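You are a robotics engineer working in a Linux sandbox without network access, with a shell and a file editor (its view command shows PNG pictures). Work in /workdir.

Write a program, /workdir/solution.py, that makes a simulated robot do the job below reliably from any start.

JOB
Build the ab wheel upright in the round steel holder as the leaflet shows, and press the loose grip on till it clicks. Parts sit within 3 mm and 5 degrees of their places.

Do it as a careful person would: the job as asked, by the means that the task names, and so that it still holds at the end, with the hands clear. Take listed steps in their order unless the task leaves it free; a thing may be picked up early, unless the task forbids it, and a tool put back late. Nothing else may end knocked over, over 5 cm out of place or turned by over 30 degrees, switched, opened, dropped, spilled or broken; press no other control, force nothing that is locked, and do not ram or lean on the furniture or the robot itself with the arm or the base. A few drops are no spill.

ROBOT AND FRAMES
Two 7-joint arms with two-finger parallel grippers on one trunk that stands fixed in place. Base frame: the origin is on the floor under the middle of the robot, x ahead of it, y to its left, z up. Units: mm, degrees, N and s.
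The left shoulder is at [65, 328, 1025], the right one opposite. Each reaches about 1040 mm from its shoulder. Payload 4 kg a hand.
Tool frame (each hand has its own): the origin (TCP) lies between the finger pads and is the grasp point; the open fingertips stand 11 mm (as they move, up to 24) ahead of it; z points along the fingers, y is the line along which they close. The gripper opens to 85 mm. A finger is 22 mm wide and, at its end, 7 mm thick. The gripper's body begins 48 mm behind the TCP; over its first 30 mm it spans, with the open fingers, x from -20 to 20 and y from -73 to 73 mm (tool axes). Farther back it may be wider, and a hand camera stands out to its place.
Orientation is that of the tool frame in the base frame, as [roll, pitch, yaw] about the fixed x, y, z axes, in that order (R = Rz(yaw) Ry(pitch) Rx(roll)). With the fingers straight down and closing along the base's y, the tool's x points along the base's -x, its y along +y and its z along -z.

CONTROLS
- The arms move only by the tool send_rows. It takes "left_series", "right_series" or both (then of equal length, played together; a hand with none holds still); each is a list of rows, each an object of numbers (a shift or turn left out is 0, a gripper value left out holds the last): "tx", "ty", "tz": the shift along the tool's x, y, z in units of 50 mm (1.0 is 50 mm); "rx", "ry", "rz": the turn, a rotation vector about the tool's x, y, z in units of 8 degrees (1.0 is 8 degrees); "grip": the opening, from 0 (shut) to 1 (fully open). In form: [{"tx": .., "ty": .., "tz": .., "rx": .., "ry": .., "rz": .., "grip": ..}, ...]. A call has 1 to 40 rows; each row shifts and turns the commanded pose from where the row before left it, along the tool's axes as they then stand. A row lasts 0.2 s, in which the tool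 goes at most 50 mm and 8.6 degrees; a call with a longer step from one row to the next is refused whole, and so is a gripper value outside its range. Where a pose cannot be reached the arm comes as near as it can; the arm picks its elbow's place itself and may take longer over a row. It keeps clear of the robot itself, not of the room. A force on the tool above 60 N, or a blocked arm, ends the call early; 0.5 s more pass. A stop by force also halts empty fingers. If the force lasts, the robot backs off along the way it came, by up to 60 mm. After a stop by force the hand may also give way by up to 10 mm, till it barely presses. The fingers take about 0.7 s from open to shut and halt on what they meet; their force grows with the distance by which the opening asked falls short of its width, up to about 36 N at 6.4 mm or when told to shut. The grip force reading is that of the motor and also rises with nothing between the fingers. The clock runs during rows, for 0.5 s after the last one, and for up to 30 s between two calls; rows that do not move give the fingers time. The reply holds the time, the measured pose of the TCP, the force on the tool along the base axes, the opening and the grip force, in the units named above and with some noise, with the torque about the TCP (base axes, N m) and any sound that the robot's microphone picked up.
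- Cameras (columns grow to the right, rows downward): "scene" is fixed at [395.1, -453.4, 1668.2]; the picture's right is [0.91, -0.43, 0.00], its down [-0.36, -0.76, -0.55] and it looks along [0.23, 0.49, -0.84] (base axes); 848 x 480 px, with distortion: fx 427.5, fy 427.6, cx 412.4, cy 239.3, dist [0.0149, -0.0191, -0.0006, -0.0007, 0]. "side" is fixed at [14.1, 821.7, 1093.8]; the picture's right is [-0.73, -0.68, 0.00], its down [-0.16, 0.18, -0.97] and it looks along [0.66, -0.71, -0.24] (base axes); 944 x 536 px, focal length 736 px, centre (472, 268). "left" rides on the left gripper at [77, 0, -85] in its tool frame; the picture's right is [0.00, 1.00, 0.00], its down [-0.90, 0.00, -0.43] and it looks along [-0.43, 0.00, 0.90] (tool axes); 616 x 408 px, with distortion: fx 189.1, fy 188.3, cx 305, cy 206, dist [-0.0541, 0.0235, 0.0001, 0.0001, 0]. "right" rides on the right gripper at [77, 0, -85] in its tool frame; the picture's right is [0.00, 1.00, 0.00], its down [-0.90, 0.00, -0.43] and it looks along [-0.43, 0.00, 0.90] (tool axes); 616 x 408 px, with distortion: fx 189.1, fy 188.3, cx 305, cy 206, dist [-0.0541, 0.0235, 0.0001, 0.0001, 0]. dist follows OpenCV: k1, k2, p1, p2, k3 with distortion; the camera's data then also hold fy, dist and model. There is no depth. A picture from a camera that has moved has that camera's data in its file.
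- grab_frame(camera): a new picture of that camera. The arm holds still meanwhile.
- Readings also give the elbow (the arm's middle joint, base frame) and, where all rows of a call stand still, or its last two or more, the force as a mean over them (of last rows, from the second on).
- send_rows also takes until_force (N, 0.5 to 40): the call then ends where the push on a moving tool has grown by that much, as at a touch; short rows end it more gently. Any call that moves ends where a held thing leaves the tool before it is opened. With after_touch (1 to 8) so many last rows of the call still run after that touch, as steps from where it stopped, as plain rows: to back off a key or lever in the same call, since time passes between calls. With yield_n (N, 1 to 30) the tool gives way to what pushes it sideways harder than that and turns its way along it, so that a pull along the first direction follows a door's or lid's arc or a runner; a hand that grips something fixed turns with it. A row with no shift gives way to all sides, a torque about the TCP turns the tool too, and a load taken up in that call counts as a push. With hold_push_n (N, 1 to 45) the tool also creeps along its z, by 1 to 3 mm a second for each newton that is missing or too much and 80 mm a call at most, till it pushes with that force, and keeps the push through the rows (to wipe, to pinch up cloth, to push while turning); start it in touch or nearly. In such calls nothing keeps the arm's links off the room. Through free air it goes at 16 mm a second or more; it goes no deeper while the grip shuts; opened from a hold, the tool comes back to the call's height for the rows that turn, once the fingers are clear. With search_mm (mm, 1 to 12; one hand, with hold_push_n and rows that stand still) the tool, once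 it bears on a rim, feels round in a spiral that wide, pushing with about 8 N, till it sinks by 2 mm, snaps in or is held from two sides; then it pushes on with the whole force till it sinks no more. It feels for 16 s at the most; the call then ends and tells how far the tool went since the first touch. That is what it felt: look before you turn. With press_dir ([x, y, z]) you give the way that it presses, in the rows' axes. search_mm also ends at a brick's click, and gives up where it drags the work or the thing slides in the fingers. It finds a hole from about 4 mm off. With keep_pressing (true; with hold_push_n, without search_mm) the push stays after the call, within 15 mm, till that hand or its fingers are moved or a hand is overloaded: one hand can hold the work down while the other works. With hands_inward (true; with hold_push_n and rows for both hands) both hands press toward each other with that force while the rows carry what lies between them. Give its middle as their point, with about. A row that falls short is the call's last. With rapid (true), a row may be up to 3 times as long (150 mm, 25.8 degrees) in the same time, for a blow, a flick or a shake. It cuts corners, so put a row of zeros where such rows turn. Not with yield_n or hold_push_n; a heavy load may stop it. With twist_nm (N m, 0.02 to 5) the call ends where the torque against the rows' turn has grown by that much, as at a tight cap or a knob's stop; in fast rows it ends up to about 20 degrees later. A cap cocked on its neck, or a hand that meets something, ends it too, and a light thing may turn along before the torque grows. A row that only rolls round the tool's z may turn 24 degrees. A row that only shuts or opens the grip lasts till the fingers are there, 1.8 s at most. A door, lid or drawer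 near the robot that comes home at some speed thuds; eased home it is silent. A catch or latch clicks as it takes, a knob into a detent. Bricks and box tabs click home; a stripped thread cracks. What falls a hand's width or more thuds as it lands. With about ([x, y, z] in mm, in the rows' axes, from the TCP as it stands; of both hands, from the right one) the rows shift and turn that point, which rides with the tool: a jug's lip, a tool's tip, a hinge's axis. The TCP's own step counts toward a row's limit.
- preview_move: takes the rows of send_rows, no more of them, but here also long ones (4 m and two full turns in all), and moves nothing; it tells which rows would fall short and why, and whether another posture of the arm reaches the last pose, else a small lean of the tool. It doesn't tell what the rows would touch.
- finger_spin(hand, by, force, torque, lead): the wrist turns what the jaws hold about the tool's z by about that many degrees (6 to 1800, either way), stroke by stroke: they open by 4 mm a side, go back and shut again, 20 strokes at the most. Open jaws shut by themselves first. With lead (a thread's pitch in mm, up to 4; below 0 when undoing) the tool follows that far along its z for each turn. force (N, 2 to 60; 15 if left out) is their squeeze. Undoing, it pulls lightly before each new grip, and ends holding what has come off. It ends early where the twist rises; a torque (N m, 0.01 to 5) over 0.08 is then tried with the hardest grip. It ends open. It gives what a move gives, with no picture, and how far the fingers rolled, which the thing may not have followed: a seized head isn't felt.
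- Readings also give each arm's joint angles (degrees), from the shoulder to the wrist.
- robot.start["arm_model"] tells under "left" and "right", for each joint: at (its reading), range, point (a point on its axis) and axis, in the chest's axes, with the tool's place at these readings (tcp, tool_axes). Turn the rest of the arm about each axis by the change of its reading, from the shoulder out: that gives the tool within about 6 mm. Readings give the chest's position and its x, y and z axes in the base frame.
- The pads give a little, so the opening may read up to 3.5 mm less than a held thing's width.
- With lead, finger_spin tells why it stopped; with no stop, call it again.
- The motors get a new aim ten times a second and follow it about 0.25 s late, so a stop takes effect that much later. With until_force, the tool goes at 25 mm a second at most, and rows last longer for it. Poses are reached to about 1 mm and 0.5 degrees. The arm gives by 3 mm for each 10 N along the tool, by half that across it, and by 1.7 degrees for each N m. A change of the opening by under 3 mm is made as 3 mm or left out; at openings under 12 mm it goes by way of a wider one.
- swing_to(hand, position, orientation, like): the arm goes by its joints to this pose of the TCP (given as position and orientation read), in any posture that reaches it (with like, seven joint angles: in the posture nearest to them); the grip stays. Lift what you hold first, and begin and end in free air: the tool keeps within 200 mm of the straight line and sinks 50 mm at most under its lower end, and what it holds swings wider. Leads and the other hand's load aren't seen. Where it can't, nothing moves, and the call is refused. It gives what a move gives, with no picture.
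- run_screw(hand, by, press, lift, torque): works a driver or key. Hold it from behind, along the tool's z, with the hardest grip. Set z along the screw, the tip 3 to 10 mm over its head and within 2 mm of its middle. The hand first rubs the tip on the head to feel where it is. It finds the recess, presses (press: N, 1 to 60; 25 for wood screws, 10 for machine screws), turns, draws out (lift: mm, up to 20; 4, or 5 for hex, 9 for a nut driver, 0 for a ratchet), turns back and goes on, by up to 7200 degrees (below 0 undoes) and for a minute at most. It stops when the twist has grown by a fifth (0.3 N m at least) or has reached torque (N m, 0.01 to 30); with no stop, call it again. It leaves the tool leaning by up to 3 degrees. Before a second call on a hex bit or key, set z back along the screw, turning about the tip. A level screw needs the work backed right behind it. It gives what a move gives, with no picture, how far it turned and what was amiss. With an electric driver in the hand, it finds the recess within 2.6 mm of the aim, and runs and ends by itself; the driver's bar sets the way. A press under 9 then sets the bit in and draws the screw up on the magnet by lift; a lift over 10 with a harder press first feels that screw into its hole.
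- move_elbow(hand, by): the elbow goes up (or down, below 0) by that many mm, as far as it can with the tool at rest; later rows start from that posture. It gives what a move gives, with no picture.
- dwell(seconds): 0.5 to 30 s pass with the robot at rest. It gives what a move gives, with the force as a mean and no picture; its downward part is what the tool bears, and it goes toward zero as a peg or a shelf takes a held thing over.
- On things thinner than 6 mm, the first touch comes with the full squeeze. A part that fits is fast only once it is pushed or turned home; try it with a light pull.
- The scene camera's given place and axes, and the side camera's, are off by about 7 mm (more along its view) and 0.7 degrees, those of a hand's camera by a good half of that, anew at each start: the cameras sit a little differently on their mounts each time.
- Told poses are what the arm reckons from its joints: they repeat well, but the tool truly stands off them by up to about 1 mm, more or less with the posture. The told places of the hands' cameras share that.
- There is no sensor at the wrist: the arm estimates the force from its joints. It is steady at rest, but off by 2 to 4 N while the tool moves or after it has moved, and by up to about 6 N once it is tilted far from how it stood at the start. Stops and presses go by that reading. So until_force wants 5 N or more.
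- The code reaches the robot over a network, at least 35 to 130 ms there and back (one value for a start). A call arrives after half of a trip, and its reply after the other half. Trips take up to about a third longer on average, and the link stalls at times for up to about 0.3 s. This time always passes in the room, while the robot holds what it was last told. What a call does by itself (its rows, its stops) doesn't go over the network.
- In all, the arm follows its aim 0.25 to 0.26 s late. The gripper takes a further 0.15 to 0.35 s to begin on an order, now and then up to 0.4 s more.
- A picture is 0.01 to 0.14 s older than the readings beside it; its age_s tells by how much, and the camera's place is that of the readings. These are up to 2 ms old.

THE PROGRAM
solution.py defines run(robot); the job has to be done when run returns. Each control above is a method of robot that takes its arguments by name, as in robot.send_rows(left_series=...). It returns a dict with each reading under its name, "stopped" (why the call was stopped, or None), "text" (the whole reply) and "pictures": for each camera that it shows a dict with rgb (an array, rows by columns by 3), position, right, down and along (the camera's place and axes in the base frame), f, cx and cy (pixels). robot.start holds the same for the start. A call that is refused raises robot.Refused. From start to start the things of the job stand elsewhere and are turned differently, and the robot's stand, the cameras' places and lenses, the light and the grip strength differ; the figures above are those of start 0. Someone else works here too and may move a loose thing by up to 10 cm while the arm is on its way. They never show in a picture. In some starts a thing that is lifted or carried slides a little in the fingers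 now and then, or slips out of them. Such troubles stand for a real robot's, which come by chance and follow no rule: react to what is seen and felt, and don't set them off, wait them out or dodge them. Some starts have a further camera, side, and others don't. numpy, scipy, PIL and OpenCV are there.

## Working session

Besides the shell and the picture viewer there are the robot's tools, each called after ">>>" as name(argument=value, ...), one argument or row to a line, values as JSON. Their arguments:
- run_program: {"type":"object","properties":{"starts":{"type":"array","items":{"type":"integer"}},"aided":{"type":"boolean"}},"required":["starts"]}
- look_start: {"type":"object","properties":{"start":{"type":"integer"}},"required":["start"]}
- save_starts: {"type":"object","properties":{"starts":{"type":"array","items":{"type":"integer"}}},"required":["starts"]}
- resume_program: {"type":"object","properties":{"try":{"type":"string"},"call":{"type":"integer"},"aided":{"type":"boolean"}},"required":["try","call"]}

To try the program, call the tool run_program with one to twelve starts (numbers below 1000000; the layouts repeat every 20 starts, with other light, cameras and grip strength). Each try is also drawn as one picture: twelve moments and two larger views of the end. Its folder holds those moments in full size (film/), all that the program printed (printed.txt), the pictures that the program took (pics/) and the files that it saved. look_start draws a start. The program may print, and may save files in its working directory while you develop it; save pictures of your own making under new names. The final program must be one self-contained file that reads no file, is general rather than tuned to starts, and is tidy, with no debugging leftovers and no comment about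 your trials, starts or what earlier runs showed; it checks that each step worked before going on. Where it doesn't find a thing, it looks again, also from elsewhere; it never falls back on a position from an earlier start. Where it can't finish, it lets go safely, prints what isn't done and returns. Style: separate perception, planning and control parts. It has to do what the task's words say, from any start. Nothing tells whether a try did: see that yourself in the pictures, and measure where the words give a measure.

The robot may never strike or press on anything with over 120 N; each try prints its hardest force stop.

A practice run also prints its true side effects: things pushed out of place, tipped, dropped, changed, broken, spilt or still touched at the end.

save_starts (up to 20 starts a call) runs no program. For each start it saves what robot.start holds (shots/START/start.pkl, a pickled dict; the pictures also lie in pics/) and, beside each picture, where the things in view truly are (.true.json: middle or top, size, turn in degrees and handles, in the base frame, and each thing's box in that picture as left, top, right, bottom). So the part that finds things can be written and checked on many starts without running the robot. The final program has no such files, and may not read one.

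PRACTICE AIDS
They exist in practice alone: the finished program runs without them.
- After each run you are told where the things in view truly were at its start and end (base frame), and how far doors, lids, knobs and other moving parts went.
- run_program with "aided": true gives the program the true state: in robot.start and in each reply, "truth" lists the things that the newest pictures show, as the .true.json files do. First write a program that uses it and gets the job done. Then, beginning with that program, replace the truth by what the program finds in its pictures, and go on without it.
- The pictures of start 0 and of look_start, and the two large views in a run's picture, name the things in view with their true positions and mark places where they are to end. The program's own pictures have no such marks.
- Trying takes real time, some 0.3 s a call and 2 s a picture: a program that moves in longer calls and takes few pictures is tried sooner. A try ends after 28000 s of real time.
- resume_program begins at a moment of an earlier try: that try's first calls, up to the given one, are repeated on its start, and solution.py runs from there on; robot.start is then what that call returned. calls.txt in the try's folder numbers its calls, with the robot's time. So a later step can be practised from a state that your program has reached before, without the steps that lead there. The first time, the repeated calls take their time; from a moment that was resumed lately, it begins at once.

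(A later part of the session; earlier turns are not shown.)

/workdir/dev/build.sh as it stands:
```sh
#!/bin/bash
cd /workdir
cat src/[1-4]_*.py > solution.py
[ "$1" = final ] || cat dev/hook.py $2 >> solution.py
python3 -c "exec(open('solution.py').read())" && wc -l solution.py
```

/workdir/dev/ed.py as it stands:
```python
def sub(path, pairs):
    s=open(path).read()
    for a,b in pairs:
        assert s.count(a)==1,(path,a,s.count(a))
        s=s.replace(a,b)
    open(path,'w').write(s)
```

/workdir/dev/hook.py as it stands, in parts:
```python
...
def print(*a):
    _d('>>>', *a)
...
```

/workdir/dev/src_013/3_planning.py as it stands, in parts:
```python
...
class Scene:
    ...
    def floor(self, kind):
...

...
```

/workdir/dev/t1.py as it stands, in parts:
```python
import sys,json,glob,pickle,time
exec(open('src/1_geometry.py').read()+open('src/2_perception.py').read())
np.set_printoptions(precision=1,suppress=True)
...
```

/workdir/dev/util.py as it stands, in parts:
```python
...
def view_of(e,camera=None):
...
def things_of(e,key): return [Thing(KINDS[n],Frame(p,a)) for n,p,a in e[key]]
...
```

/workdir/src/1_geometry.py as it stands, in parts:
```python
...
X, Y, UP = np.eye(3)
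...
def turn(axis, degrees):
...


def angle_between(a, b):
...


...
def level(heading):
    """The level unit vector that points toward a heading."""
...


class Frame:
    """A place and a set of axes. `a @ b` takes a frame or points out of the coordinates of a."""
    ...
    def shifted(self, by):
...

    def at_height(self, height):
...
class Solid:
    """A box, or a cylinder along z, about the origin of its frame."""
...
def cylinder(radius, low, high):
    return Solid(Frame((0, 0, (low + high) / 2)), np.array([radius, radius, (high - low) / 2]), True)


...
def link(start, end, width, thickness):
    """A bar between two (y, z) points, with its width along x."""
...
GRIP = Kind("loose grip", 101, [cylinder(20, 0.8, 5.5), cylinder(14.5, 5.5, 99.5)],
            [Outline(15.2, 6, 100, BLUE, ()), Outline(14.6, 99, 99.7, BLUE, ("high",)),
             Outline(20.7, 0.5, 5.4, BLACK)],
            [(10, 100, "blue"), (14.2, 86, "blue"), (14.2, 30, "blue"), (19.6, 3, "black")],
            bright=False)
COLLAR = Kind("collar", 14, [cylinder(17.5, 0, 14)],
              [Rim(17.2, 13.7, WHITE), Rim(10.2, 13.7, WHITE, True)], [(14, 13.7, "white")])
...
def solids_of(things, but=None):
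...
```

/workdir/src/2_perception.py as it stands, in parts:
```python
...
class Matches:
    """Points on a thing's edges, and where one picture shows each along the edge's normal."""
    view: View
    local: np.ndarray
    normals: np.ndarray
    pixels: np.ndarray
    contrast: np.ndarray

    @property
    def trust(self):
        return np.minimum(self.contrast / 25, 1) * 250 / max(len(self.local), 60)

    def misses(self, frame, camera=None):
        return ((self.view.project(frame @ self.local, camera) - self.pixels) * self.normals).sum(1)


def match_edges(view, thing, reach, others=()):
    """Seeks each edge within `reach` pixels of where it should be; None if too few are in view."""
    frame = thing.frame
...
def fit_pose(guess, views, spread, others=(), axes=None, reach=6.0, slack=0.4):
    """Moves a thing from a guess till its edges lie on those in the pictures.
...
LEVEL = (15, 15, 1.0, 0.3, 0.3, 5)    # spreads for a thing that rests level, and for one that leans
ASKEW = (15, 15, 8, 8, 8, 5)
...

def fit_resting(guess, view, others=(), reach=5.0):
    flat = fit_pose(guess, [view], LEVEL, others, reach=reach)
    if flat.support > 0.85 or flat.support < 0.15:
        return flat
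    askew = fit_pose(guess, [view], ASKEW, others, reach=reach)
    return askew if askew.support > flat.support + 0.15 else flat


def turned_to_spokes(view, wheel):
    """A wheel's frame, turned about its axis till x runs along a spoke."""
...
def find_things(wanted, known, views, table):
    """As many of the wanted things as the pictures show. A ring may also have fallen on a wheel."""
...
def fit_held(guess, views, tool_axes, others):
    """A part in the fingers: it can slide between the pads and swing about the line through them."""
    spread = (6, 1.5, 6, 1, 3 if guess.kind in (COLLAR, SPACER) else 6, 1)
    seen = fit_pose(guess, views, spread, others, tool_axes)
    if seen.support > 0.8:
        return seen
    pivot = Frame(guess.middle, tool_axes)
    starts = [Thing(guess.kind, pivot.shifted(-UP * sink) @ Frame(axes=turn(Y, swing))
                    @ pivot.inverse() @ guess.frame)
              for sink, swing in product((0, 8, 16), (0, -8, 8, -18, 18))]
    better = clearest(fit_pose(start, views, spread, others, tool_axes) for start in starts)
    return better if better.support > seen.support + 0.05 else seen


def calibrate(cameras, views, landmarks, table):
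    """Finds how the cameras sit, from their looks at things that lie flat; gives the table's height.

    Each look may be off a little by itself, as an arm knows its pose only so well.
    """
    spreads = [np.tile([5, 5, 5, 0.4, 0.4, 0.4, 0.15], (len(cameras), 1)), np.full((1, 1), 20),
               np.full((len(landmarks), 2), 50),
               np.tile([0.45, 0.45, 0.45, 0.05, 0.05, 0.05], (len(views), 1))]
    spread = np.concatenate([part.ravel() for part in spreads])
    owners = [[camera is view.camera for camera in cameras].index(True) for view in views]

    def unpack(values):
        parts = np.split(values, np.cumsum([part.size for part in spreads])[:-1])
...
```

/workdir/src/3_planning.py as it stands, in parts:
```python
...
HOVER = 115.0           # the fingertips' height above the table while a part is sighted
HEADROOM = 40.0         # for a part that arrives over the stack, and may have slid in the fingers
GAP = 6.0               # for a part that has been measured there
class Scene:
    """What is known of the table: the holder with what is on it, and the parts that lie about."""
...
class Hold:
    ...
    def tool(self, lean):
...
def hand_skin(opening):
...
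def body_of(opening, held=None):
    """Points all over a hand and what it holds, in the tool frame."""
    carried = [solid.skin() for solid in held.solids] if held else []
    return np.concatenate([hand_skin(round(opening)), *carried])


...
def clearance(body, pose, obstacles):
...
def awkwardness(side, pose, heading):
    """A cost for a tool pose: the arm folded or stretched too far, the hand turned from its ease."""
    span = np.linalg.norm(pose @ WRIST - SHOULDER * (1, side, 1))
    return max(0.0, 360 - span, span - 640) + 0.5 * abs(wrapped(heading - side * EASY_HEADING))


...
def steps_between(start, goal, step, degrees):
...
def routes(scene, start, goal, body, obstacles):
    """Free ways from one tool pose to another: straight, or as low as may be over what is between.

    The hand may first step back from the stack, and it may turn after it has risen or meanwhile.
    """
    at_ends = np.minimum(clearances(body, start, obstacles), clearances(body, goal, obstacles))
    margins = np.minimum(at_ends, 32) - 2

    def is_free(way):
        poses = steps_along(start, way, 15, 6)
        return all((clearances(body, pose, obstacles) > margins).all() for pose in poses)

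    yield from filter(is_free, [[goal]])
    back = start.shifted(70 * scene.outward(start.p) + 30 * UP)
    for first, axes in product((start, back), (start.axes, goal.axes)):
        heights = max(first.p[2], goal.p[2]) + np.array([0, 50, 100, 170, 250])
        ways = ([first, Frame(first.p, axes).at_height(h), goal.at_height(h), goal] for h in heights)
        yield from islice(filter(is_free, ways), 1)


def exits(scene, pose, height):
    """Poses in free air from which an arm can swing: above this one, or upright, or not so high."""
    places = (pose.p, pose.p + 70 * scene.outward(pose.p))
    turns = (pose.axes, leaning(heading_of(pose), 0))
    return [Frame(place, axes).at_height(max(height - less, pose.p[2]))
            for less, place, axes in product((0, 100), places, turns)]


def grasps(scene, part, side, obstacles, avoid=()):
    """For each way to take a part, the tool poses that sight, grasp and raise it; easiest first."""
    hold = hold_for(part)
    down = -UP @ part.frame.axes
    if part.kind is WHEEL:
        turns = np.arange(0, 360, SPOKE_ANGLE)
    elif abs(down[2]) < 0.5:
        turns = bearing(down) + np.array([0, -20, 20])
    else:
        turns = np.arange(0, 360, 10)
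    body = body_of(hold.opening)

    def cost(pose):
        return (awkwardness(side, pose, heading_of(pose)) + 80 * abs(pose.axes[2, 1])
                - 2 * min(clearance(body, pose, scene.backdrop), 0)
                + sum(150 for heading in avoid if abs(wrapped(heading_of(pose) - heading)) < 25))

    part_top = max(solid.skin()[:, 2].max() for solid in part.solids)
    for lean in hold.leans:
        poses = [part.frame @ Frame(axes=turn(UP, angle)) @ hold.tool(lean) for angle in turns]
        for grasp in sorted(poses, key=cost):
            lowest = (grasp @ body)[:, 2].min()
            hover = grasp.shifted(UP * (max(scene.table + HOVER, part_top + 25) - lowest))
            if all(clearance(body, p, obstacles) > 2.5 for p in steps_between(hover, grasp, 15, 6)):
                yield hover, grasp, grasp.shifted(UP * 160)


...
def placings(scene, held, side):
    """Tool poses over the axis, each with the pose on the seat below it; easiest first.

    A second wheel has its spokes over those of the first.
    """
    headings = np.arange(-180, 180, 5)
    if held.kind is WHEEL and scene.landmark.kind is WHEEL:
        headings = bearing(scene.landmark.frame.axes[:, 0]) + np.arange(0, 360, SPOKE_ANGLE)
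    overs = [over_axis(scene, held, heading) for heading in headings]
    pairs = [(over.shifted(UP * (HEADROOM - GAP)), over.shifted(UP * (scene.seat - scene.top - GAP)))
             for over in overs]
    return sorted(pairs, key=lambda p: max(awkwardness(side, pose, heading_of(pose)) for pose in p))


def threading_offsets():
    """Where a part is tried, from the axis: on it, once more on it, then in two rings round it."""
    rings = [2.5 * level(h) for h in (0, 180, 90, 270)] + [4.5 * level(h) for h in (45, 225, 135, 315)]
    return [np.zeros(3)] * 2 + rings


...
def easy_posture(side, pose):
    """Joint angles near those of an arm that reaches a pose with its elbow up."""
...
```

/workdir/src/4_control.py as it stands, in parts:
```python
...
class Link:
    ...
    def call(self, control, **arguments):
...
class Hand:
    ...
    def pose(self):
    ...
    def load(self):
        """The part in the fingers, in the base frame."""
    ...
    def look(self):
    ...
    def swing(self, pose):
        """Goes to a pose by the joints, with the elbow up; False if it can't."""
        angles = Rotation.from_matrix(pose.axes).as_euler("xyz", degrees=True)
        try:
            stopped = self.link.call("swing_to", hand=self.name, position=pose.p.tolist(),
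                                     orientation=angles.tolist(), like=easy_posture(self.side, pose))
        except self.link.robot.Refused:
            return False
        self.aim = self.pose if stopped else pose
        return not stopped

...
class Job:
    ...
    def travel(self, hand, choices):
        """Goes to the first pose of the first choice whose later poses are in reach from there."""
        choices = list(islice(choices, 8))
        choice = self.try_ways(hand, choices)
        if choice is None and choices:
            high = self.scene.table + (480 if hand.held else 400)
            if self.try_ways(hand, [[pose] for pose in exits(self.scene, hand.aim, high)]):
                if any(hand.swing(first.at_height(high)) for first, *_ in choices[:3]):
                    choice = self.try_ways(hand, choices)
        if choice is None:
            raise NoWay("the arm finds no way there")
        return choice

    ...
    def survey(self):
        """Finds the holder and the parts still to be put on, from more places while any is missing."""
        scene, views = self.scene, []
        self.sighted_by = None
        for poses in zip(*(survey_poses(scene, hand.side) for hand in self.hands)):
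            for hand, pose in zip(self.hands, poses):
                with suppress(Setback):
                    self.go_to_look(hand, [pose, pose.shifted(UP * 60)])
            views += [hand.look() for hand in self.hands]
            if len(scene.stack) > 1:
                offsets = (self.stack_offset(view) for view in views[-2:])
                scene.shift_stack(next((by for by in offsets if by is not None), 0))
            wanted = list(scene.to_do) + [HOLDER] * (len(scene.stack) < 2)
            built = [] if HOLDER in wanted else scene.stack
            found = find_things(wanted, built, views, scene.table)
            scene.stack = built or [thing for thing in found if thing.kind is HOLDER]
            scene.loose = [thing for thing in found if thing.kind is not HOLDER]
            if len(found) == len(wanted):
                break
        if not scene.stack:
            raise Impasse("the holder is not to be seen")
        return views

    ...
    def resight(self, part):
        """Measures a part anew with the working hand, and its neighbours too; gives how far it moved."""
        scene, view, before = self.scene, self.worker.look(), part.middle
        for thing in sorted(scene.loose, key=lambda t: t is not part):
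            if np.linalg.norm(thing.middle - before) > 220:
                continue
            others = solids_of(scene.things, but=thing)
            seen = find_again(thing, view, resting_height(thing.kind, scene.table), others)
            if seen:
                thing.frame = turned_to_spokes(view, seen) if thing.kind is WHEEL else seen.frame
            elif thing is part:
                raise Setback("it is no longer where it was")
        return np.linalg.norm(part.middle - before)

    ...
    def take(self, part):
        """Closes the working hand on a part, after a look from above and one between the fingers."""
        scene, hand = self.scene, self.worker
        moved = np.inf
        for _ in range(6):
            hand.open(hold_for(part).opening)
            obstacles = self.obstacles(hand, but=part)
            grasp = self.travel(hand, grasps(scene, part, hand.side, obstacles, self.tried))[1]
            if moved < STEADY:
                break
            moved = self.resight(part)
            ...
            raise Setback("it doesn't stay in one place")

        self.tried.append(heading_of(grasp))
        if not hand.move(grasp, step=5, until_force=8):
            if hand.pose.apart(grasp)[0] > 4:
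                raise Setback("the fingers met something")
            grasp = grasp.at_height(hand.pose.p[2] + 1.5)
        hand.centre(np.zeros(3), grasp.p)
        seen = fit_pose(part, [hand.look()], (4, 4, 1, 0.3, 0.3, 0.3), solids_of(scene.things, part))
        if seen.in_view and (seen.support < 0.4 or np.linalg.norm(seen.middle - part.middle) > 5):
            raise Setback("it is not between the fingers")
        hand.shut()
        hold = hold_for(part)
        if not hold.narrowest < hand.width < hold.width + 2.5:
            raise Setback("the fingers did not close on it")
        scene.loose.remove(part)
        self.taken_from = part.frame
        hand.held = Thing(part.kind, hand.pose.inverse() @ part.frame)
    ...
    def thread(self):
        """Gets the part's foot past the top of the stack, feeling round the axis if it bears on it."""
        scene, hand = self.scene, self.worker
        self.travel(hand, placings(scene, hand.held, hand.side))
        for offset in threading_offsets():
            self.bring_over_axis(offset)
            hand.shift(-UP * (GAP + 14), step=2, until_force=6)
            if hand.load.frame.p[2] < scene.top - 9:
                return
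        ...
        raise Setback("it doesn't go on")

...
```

View /workdir/runs/016_start82/film.png

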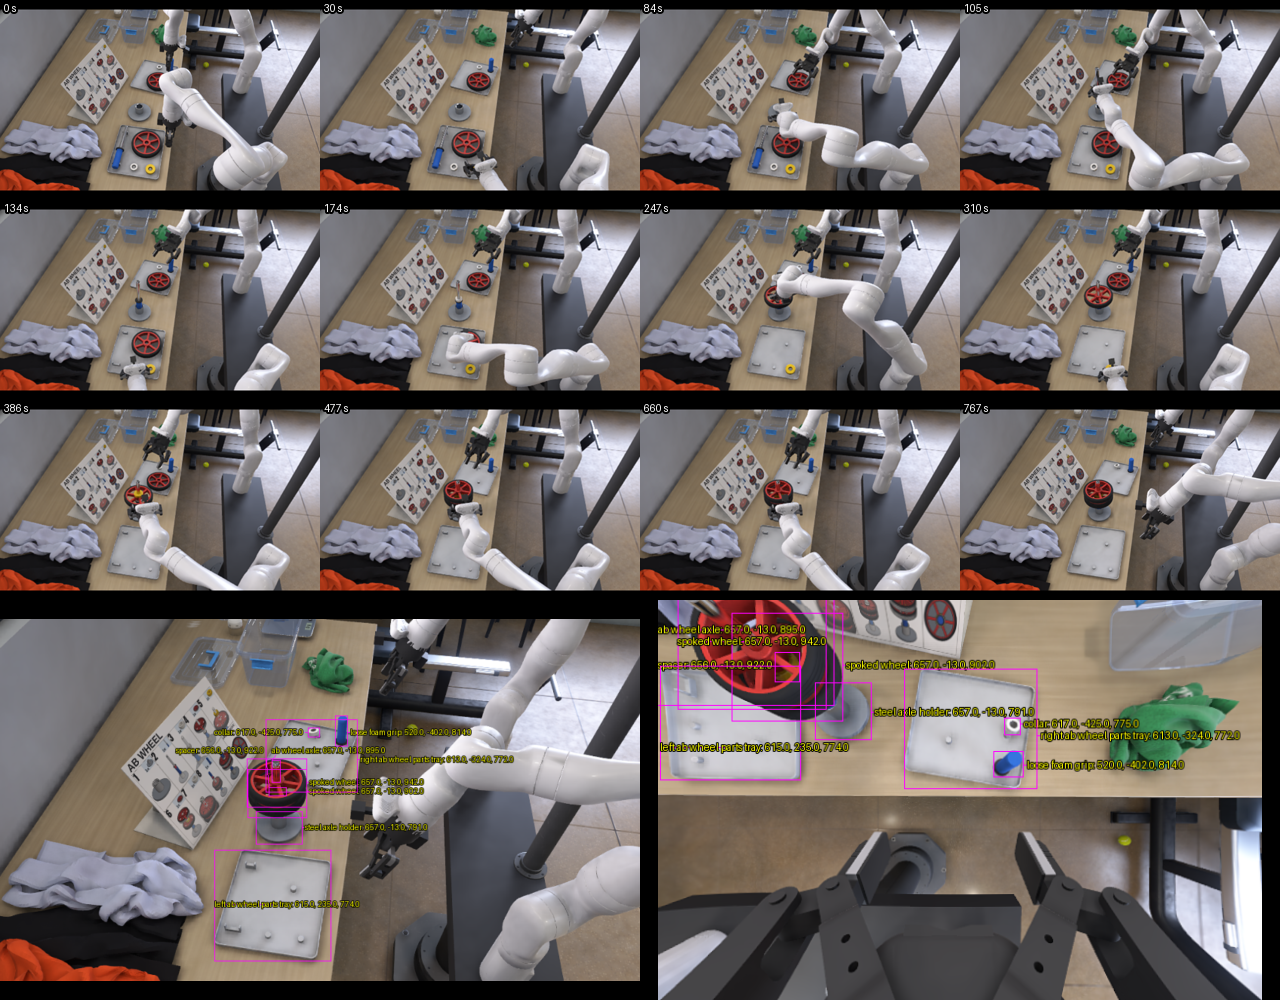

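```bash
cd /workdir; grep -n ">>>" runs/016_start82/debug.txt | cut -c1-220; n=$(grep -n "collar: it slipped" runs/016_start82/debug.txt | head -1 | cut -d: -f1); sed -n "$((n-16)),$((n+60))p" runs/016_start82/debug.txt | cut -c1-230; for s in $(seq 82 93); do echo $s $(grep -c "INJECT" runs/016_start$s/debug.txt) $(grep -c "slipped" runs/016_start$s/debug.txt); done
```

```text
26:>>> PLAN {1: None, 2: None, 3: 'up', 4: 'lift', 5: 'up', 6: 'up', 7: None}
42:>>> axle: in its place
61:>>> collar: in its place
66:>>> INJECT up wheel row 0/18
67:>>> wheel: it slipped out of the fingers
102:>>> wheel: in its place
106:>>> INJECT lift spacer row 2/4
107:>>> spacer: it slipped out of the fingers
145:>>> spacer: in its place
153:>>> INJECT up wheel row 3/19
154:>>> wheel: it slipped out of the fingers
189:>>> wheel: in its place
194:>>> INJECT up collar row 4/23
196:>>> collar: it slipped out of the fingers
239:>>> collar: the arm finds no way there
278:>>> collar: the arm finds no way there
321:>>> collar: the arm finds no way there
360:>>> collar: the arm finds no way there
413:>>> collar: the arm finds no way there
460:>>> collar: the arm finds no way there
508:>>> collar: the arm finds no way there
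509:>>> Not finished: the collar could not be put on. Still to be put on: collar, loose grip.
  [408 #78] sight_load r foot-axis=[-0.2 -0.8  3.6]
  [412 #78] bring_over_axis r tcp=[ 631.3  -49.8 1057.3] hd=55 w=10.1 F=[1.2, 2.0, -2.9] foot=[ 657.1  -14.6 1023.2]
  [414 #78] thread r tcp=[ 631.5  -49.7 1037.4] hd=55 w=10.1 F=[-0.4, 2.3, 0.1] foot=[ 657.2  -14.5 1003.3]
  [419 #78] lower r tcp=[632.2 -49.4 965.4] hd=55 w=10.1 F=[-0.2, 1.9, 0.1] foot=[657.9 -14.2 931.2]
        fit (10, 10, 1.5) wheel [657.2 -14.8 941.7] tilt=0.0 sup=0.86 err=[ 0.2 -1.8 -0.3] tilt=0 shift [-0.4  0.  -0.4] 
        fit (10, 10, 1.5) wheel [656.7 -14.3 941.4] tilt=0.1 sup=0.83 err=[-0.3 -1.3 -0.6] tilt=0 shift [-0.5  0.5 -0.7] 
  [426 #80] sight_stack r 2 wheel [657.2 -14.8 942.1] tilt=0.0 err=[ 0.2 -1.8  0.1] tilt=0 dis=[-0.5  0.5 -0. ]
        fit (0.7, 0.7, 1) wheel [657.2 -14.8 941.6] tilt=0.1 sup=0.84 err=[ 0.2 -1.8 -0.4] tilt=0 shift [ 0.   0.  -0.5] 
  [426 #80] check_seat r True
>>> wheel: in its place
  [432 #81] resight r moved=1.9 collar [ 598.8 -417.4  771.5] tilt=0.0 sup=1.00 err=[-0.2 -2.4  0.5] tilt=0
        fit (4, 4, 1) collar [ 598.9 -417.4  771.4] tilt=0.0 sup=0.87 err=[-0.1 -2.4  0.4] tilt=0 shift [ 0.1 -0.  -0.1] 
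  [440 #82] take r tcp=[ 595.  -426.5  790.6] hd=70 w=35.6 F=[1.5, 0.4, 0.2] foot=[ 598.8 -417.4  764.5]
  [442 #82] lift r tcp=[ 594.7 -426.7  816.2] hd=70 w=35.6 F=[-0.2, 0.4, 0.0] foot=[ 598.5 -417.6  790.1]
>>> INJECT up collar row 4/23
      t=445.5 right [594.3, -426.7, 1083.4] F=[-0.2, 1.5, -1.0] w=0.0 stop=None heard=thud
>>> collar: it slipped out of the fingers
  [450 #82] free_hand r tcp=[ 586.1 -448.4 1141.8] hd=70 w=20.0 F=[0.2, 0.9, -1.9]
        fit (10, 10, 1.5) wheel [657.1 -14.7 942.1] tilt=0.0 sup=1.00 err=[ 0.1 -1.7  0.1] tilt=0 shift [-0.1  0.2  0. ] 
        fit (10, 10, 1.5) wheel [656.8 -14.5 941.3] tilt=0.1 sup=1.00 err=[-0.2 -1.5 -0.7] tilt=0 shift [-0.3  0.1 -0.8] 
  [456 #84] sight_stack r 2 wheel [657.1 -14.7 942.1] tilt=0.0 err=[ 0.1 -1.7  0.1] tilt=0 dis=[-0.3  0.1 -0. ]
        fit (0.7, 0.7, 1) collar [656.6 -14.5 962.3] tilt=0.0 sup=0.04 err=[-0.4 -1.5 80.3] tilt=0 shift [-0.6  0.1  0.3] 
  [456 #84] check_seat r False
        fit (10, 10, 1.5) wheel [656.9 -13.3 941.2] tilt=0.1 sup=0.89 err=[-0.1 -0.3 -0.8] tilt=0 shift [-0.3  1.3 -0.9] 
  [463 #86] survey r 2 views
        holder [656.9 -13.3 791.1] tilt=0.0 sup=1.00 err=[-0.1 -0.3  0.1] tilt=0
        axle [656.9 -13.3 895.6] tilt=0.0 err=[-0.1 -0.3  0.6] tilt=0
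        collar [656.9 -13.3 882.1] tilt=0.0 err=[-0.1 -0.3  0.1] tilt=0
        wheel [656.9 -13.3 902.1] tilt=0.0 err=[-0.1 -0.3  0.1] tilt=0
        spacer [656.9 -13.3 922.1] tilt=0.0 err=[ 0.9 -0.3  0.1] tilt=0
        wheel [656.9 -13.3 942.1] tilt=0.0 err=[-0.1 -0.3  0.1] tilt=0
        loose grip [ 519.5 -403.3  814.4] tilt=0.2 sup=1.00 err=[-0.5 -1.3  0.4] tilt=0
        collar [ 620.5 -427.8  767.9] tilt=13.5 sup=1.00 err=[ 3.5 -2.8 -7.1] tilt=16
        fit (10, 10, 1.5) wheel [657.3 -14.8 942.1] tilt=0.0 sup=0.85 err=[ 0.3 -1.8  0.1] tilt=0 shift [ 0.4 -1.5  0.1] 
        fit (10, 10, 1.5) wheel [656.8 -14.2 941.3] tilt=0.1 sup=0.88 err=[-0.2 -1.2 -0.7] tilt=0 shift [-0.5  0.6 -0.8] 
  [471 #88] sight_stack r 2 wheel [657.3 -14.8 942.1] tilt=0.0 err=[ 0.3 -1.8  0.1] tilt=0 dis=[-0.5  0.6 -0. ]
      preview: right hand would fall short: row 1, 2, 3 (row 1: joint 6 at its end (1 is at the shoulder); short by 103.0 mm and 20.0 degrees; no clear posture reach
      preview: right hand would fall short: row 3, 4, 5, 6 (row 3: joint 6 at its end (1 is at the shoulder); short by 109.0 mm and 25.0 degrees; no clear posture re
      preview: right hand would fall short: row 2, 3, 4, 5, 6 (row 2: joint 6 at its end (1 is at the shoulder); short by 0.0 mm and 8.0 degrees; no clear posture re
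      preview: right hand would fall short: row 3, 4, 5, 6 (row 3: joint 6 at its end (1 is at the shoulder); short by 106.0 mm and 28.0 degrees; no clear posture re
      preview: right hand would fall short: row 2, 3, 4, 5, 6 (row 2: joint 6 at its end (1 is at the shoulder); short by 0.0 mm and 7.0 degrees; no clear posture re
      preview: right hand would fall short: row 1, 2, 3 (row 1: joint 6 at its end (1 is at the shoulder); short by 127.0 mm and 28.0 degrees; no clear posture reach
      preview: right hand would fall short: row 3, 4, 5, 6 (row 3: joint 6 at its end (1 is at the shoulder); short by 131.0 mm and 33.0 degrees; no clear posture re
      preview: right hand would fall short: row 2, 3, 4, 5, 6 (row 2: joint 6 at its end (1 is at the shoulder); short by 0.0 mm and 17.0 degrees; no clear posture r
      preview: right hand would fall short: row 3, 4, 5, 6 (row 3: joint 6 at its end (1 is at the shoulder); short by 117.0 mm and 35.0 degrees; no clear posture re
      preview: right hand would fall short: row 2, 3, 4, 5, 6 (row 2: joint 6 at its end (1 is at the shoulder); short by 0.0 mm and 15.0 degrees; no clear posture r
      preview: right hand would fall short: row 2, 3, 4 (row 2: joint 6 at its end (1 is at the shoulder); short by 143.0 mm and 36.0 degrees; no clear posture reach
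      preview: right hand would fall short: row 4, 5, 6, 7 (row 4: joint 6 at its end (1 is at the shoulder); short by 144.0 mm and 40.0 degrees; no clear posture re
      preview: right hand would fall short: row 3, 4, 5, 6, 7 (row 3: joint 6 at its end (1 is at the shoulder); short by 0.0 mm and 26.0 degrees; no clear posture r
      preview: right hand would fall short: row 4, 5, 6, 7 (row 4: joint 6 at its end (1 is at the shoulder); short by 130.0 mm and 43.0 degrees; no clear posture re
      preview: right hand would fall short: row 3, 4, 5, 6, 7 (row 3: joint 6 at its end (1 is at the shoulder); short by 0.0 mm and 24.0 degrees; no clear posture r
      preview: right hand would fall short: row 2, 3, 4 (row 2: joint 6 at its end (1 is at the shoulder); short by 159.0 mm and 43.0 degrees; no clear posture reach
      preview: right hand would fall short: row 4, 5, 6, 7 (row 4: joint 6 at its end (1 is at the shoulder); short by 159.0 mm and 49.0 degrees; no clear posture re
      preview: right hand would fall short: row 3, 4, 5, 6, 7 (row 3: joint 6 at its end (1 is at the shoulder); short by 0.0 mm and 35.0 degrees; no clear posture r
      preview: right hand would fall short: row 4, 5, 6, 7 (row 4: joint 6 at its end (1 is at the shoulder); short by 136.0 mm and 50.0 degrees; no clear posture re
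      preview: right hand would fall short: row 3, 4, 5, 6, 7 (row 3: joint 6 at its end (1 is at the shoulder); short by 0.0 mm and 33.0 degrees; no clear posture r
      REFUSED swing_to it found no way there; nothing moved
      REFUSED swing_to it found no way there; nothing moved
      REFUSED swing_to it found no way there; nothing moved
>>> collar: the arm finds no way there
  [488 #88] free_hand r tcp=[ 590.5 -125.9 1219.8] hd=60 w=59.9 F=[1.6, 1.4, -2.4]
        fit (10, 10, 1.5) wheel [657.2 -14.5 941.7] tilt=0.0 sup=1.00 err=[ 0.2 -1.5 -0.3] tilt=0 shift [-0.1  0.3 -0.4] 
        fit (10, 10, 1.5) wheel [657.3 -14.1 941.2] tilt=0.1 sup=1.00 err=[ 0.3 -1.1 -0.8] tilt=0 shift [ 0.1  0.4 -0.8] 
  [492 #90] sight_stack r 2 wheel [657.2 -14.5 942.1] tilt=0.0 err=[ 0.2 -1.5  0.1] tilt=0 dis=[ 0.1  0.4 -0. ]
        fit (0.7, 0.7, 1) collar [656.6 -14.5 961.9] tilt=0.0 sup=0.04 err=[-0.4 -1.5 79.9] tilt=0 shift [-0.6 -0.  -0.2] 
  [492 #90] check_seat r False
        fit (10, 10, 1.5) wheel [656.7 -13.4 941.4] tilt=0.1 sup=0.89 err=[-0.3 -0.4 -0.6] tilt=0 shift [-0.5  1.1 -0.7] 
  [498 #92] survey r 2 views
        holder [656.7 -13.3 791.1] tilt=0.0 sup=1.00 err=[-0.3 -0.3  0.1] tilt=0
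        axle [656.7 -13.4 895.6] tilt=0.0 err=[-0.3 -0.4  0.6] tilt=0
        collar [656.7 -13.4 882.1] tilt=0.0 err=[-0.3 -0.4  0.1] tilt=0
        wheel [656.7 -13.4 902.1] tilt=0.0 err=[-0.3 -0.4  0.1] tilt=0
        spacer [656.7 -13.4 922.1] tilt=0.0 err=[ 0.7 -0.4  0.1] tilt=0
        wheel [656.7 -13.4 942.1] tilt=0.0 err=[-0.3 -0.4  0.1] tilt=0
        loose grip [ 519.7 -403.   814.5] tilt=0.3 sup=1.00 err=[-0.3 -1.   0.5] tilt=0
        collar [ 620.6 -427.6  768.1] tilt=15.1 sup=1.00 err=[ 3.6 -2.6 -6.9] tilt=16
        fit (10, 10, 1.5) wheel [656.2 -14.5 940.7] tilt=0.1 sup=0.90 err=[-0.8 -1.5 -1.3] tilt=0 shift [-0.6 -1.2 -1.3] 
82 4 4
83 1 2
84 5 5
85 2 2
86 2 2
87 3 3
88 1 1
89 2 2
90 2 2
91 3 3
92 3 3
93 2 2
```

```bash
cd /workdir; python3 - <<'E'
import sys; sys.path.insert(0,'dev')
from ed import sub
sub('src/1_geometry.py',[
('''    @property
    def top(self):
        return self.frame.p[2] + self.kind.height

''','''    @property
    def top(self):
        """The height of its upper face, when it stands upright."""
        return self.frame.p[2] + self.kind.height

    @property
    def skin(self):
        return np.concatenate([solid.skin() for solid in self.solids])

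'''),
('''    return Solid(Frame((0, 0, (low + high) / 2)), np.array([radius, radius, (high - low) / 2]), True)
''','''    half = np.array([radius, radius, (high - low) / 2])
    return Solid(Frame((0, 0, (low + high) / 2)), half, round=True)
'''),
])
sub('src/2_perception.py',[
('''def fit_resting(guess, view, others=(), reach=5.0):
    flat = fit_pose(guess, [view], LEVEL, others, reach=reach)
    if flat.support > 0.85 or flat.support < 0.15:
        return flat
    askew = fit_pose(guess, [view], ASKEW, others, reach=reach)
''','''def fit_resting(guess, view, others=(), reach=5.0):
    """Fits a thing that rests level or else leans on something, but doesn't sink into its floor."""
    flat = fit_pose(guess, [view], LEVEL, others, reach=reach)
    if flat.support > 0.85 or flat.support < 0.15:
        return flat
    askew = fit_pose(guess, [view], ASKEW, others, reach=reach)
    ray, sunk = askew.middle - view.frame.p, guess.skin[:, 2].min() - askew.skin[:, 2].min()
    askew.frame = askew.frame.shifted(ray / ray[2] * max(sunk, 0))
'''),
('''    """A part in the fingers: it can slide between the pads and swing about the line through them."""
''','''    """A part in the fingers: it can slide between the pads, and swing about their line."""
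'''),
('''    """Finds how the cameras sit, from their looks at things that lie flat; gives the table's height.

    Each look may be off a little by itself, as an arm knows its pose only so well.
''','''    """Finds how the cameras sit, from looks at things that lie flat; gives the table's height.

    Each look may be off a little by itself, as an arm knows its pose only so well.
'''),
])
sub('src/3_planning.py',[
('''    carried = [solid.skin() for solid in held.solids] if held else []
    return np.concatenate([hand_skin(round(opening)), *carried])
''','''    hand = hand_skin(round(opening))
    return np.concatenate([hand, held.skin]) if held else hand
'''),
('''    """A cost for a tool pose: the arm folded or stretched too far, the hand turned from its ease."""
''','''    """A tool pose's cost: the arm folded or stretched too far, the hand turned from its ease."""
'''),
('''        ways = ([first, Frame(first.p, axes).at_height(h), goal.at_height(h), goal] for h in heights)
''','''        turned = Frame(first.p, axes)
        ways = ([first, turned.at_height(h), goal.at_height(h), goal] for h in heights)
'''),
('''    """Poses in free air from which an arm can swing: above this one, or upright, or not so high."""
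''','''    """Poses in free air from which an arm can swing: above this one, or upright, or less high."""
'''),
('''    part_top = max(solid.skin()[:, 2].max() for solid in part.solids)
    for lean in hold.leans:
        poses = [part.frame @ Frame(axes=turn(UP, angle)) @ hold.tool(lean) for angle in turns]
        for grasp in sorted(poses, key=cost):
            lowest = (grasp @ body)[:, 2].min()
            hover = grasp.shifted(UP * (max(scene.table + HOVER, part_top + 25) - lowest))
            if all(clearance(body, p, obstacles) > 2.5 for p in steps_between(hover, grasp, 15, 6)):
                yield hover, grasp, grasp.shifted(UP * 160)
''','''    def free_ones(poses):
        height = max(scene.table + HOVER, part.skin[:, 2].max() + 25)
        for grasp in sorted(poses, key=cost):
            hover = grasp.shifted(UP * (height - (grasp @ body)[:, 2].min()))
            if all(clearance(body, p, obstacles) > 2.5 for p in steps_between(hover, grasp, 15, 6)):
                yield hover, grasp, grasp.shifted(UP * 160)

    for lean in hold.leans:
        poses = [part.frame @ Frame(axes=turn(UP, angle)) @ hold.tool(lean) for angle in turns]
        yield from islice(free_ones(poses), 7)
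'''),
('''    pairs = [(over.shifted(UP * (HEADROOM - GAP)), over.shifted(UP * (scene.seat - scene.top - GAP)))
             for over in overs]
''','''    rise, drop = HEADROOM - GAP, scene.top + GAP - scene.seat
    pairs = [(over.shifted(UP * rise), over.shifted(-UP * drop)) for over in overs]
'''),
('''    rings = [2.5 * level(h) for h in (0, 180, 90, 270)] + [4.5 * level(h) for h in (45, 225, 135, 315)]
    return [np.zeros(3)] * 2 + rings
''','''    near = [2.5 * level(heading) for heading in (0, 180, 90, 270)]
    far = [4.5 * level(heading) for heading in (45, 225, 135, 315)]
    return [np.zeros(3)] * 2 + near + far
'''),
])
sub('src/4_control.py',[
('''        try:
            stopped = self.link.call("swing_to", hand=self.name, position=pose.p.tolist(),
                                     orientation=angles.tolist(), like=easy_posture(self.side, pose))
''','''        posture = easy_posture(self.side, pose)
        try:
            stopped = self.link.call("swing_to", hand=self.name, position=pose.p.tolist(),
                                     orientation=angles.tolist(), like=posture)
'''),
("choices = list(islice(choices, 8))","choices = list(islice(choices, 14))"),
('''        """Finds the holder and the parts still to be put on, from more places while any is missing."""
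''','''        """Finds the holder and the parts still to go on, from more places while any is missing."""
'''),
('''        """Measures a part anew with the working hand, and its neighbours too; gives how far it moved."""
''','''        """Measures a part and its neighbours anew with the working hand; gives how far it moved."""
'''),
('''        """Closes the working hand on a part, after a look from above and one between the fingers."""
''','''        """Closes the working hand on a part, after looks from above and between the fingers."""
'''),
('''        seen = fit_pose(part, [hand.look()], (4, 4, 1, 0.3, 0.3, 0.3), solids_of(scene.things, part))
''','''        others = solids_of(scene.things, but=part)
        seen = fit_pose(part, [hand.look()], (4, 4, 1, 0.3, 0.3, 0.3), others)
'''),
('''        """Gets the part's foot past the top of the stack, feeling round the axis if it bears on it."""
''','''        """Gets the part's foot past the top of the stack, feeling round if it bears on that."""
'''),
])
E
cat src/[1-4]*.py | awk 'length>100 {print NR": "length": "$0}'
dev/build.sh dev; cat dev/util.py
cat > dev/a1.py <<'E'
from util import *
L=load('016_start82')
for i in (84,85):
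    e=L[i]; print(e['tag'],e['cam'])
vs=[view_of(L[i]) for i in (84,85)]
f=find_things([COLLAR,GRIP],[],vs,L[85]['table'])
for t in f: print(t.kind.name,t.middle,angle_between(t.frame.z,UP),t.support)
sc=Scene(); sc.table=L[86]['table']; sc.stack=things_of(L[86],'stack') if False else []
E
cd dev; python3 a1.py
```

```text
980: 101:     """For the working hand: it looks down on the stack, held much as it is when it brings a part."""
1448: 101:         """One attempt at the next part, with the hand on its side of the stack or with the other."""
1613 solution.py
import sys,json,glob,pickle,time
sys.path.insert(0,'/workdir/dev')
from mont import mont
exec(''.join(open(f).read() for f in sorted(glob.glob('/workdir/src/[1-4]_*.py'))))
np.set_printoptions(precision=2,suppress=True,linewidth=200)
NAMES={'spoked wheel':WHEEL,'steel axle holder':HOLDER,'ab wheel axle':AXLE,'loose foam grip':GRIP,'spacer':SPACER,'collar':COLLAR}
KINDS={k.name:k for k in NAMES.values()}
def tool_of(r,h): return Frame(r[h+'_position'],Rotation.from_euler('xyz',r[h+'_orientation'],degrees=True).as_matrix())
def load(run):
    """run like '009_start18' or '008'"""
    g=glob.glob(f'/workdir/runs/{run}/log.pkl') or glob.glob(f'/workdir/runs/{run}_*/log.pkl')
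    L=pickle.load(open(g[0],'rb'))
    for e in L:
        if 'png' in e: e['pic']['rgb']=cv2.imdecode(np.frombuffer(e['png'],np.uint8),1)
    return L
def view_of(e,camera=None):
    r=e['r']; h=e['cam']
    way=[x.placed(tool_of(r,g)).grown(1.5) for g in ('left','right') for x in hand_solids(r[g+'_width'],g!=h)]
    v=View(e['pic'],camera or camera_of(e),tool_of(r,h),way); v.rgb=e['pic']['rgb']; return v
def camera_of(e,cam=None):
    m=e['mount'][cam or e['cam']]
    place=m[2] if len(m)>2 and m[2] is not None else tool_of(e['r'],cam or e['cam']).inverse()@e['pic']['position']
    return Camera(place,Frame(m[0],m[1]),m[3] if len(m)>2 else 0.3)
def crop(v,things,half=60,zoom=5,at=None,others=(),reach=2.0,draw=True):
    c=v.project((things[0].middle if at is None else np.array(at,float))[None])[0]
    M=np.float32([[zoom,0,(half-c[0])*zoom],[0,zoom,(half-c[1])*zoom]])
    rgb=getattr(v,'rgb',None)
    if rgb is None: rgb=np.clip(v.image,0,255).astype(np.uint8)
    im=cv2.warpAffine(np.ascontiguousarray(rgb[...,:3]),M,(2*half*zoom,)*2,flags=cv2.INTER_CUBIC)
    for t in things if draw else []:
        m=match_edges(v,t,reach,others)
        if m is None: continue
        for p,q,k in zip(v.project(t.frame@m.local),m.pixels,m.contrast):
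            cv2.circle(im,tuple(np.round((M@[*p,1])*16).astype(int)),20,(0,255,0),-1,cv2.LINE_AA,4)
            cv2.circle(im,tuple(np.round((M@[*q,1])*16).astype(int)),16,(255,0,255) if k>8 else (255,255,0),-1,cv2.LINE_AA,4)
    return im
def things_of(e,key): return [Thing(KINDS[n],Frame(p,a)) for n,p,a in e[key]]
def true_things(e,lying=False):
    out=[]
    for t in e['truth'] or []:
        k=NAMES.get(t['name'])
        if k and t['tilt']<3: out.append(Thing(k,Frame(np.array(t['centre'])-UP*k.height/2).at_height(t['foot_top_z'][0])))
        elif lying and k is AXLE and t['tilt']==90 and t['centre'][2]<795:
            ax=level(t['yaw']-90); out.append(Thing(AXLE,Frame(np.array(t['centre'])-121.5*ax).pointed(ax)))
    return out
survey:6 left
survey:6 right
loose grip [ 519.51 -403.29  814.45] 0.21806875101885947 1.0
collar [ 617.55 -425.68  774.95] 13.464141902143632 1.0
```

```bash
cd /workdir; python3 - <<'E'
import sys; sys.path.insert(0,'dev')
from ed import sub
sub('src/3_planning.py',[('''"""For the working hand: it looks down on the stack, held much as it is when it brings a part."""''','''"""For the working hand: it looks down on the stack, held much as when it brings a part."""''')])
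sub('src/4_control.py',[('''"""One attempt at the next part, with the hand on its side of the stack or with the other."""''','''"""One attempt at the next part, with the hand on its side of the stack or the other."""''')])
E
dev/build.sh dev
```

```text
1613 solution.py
```

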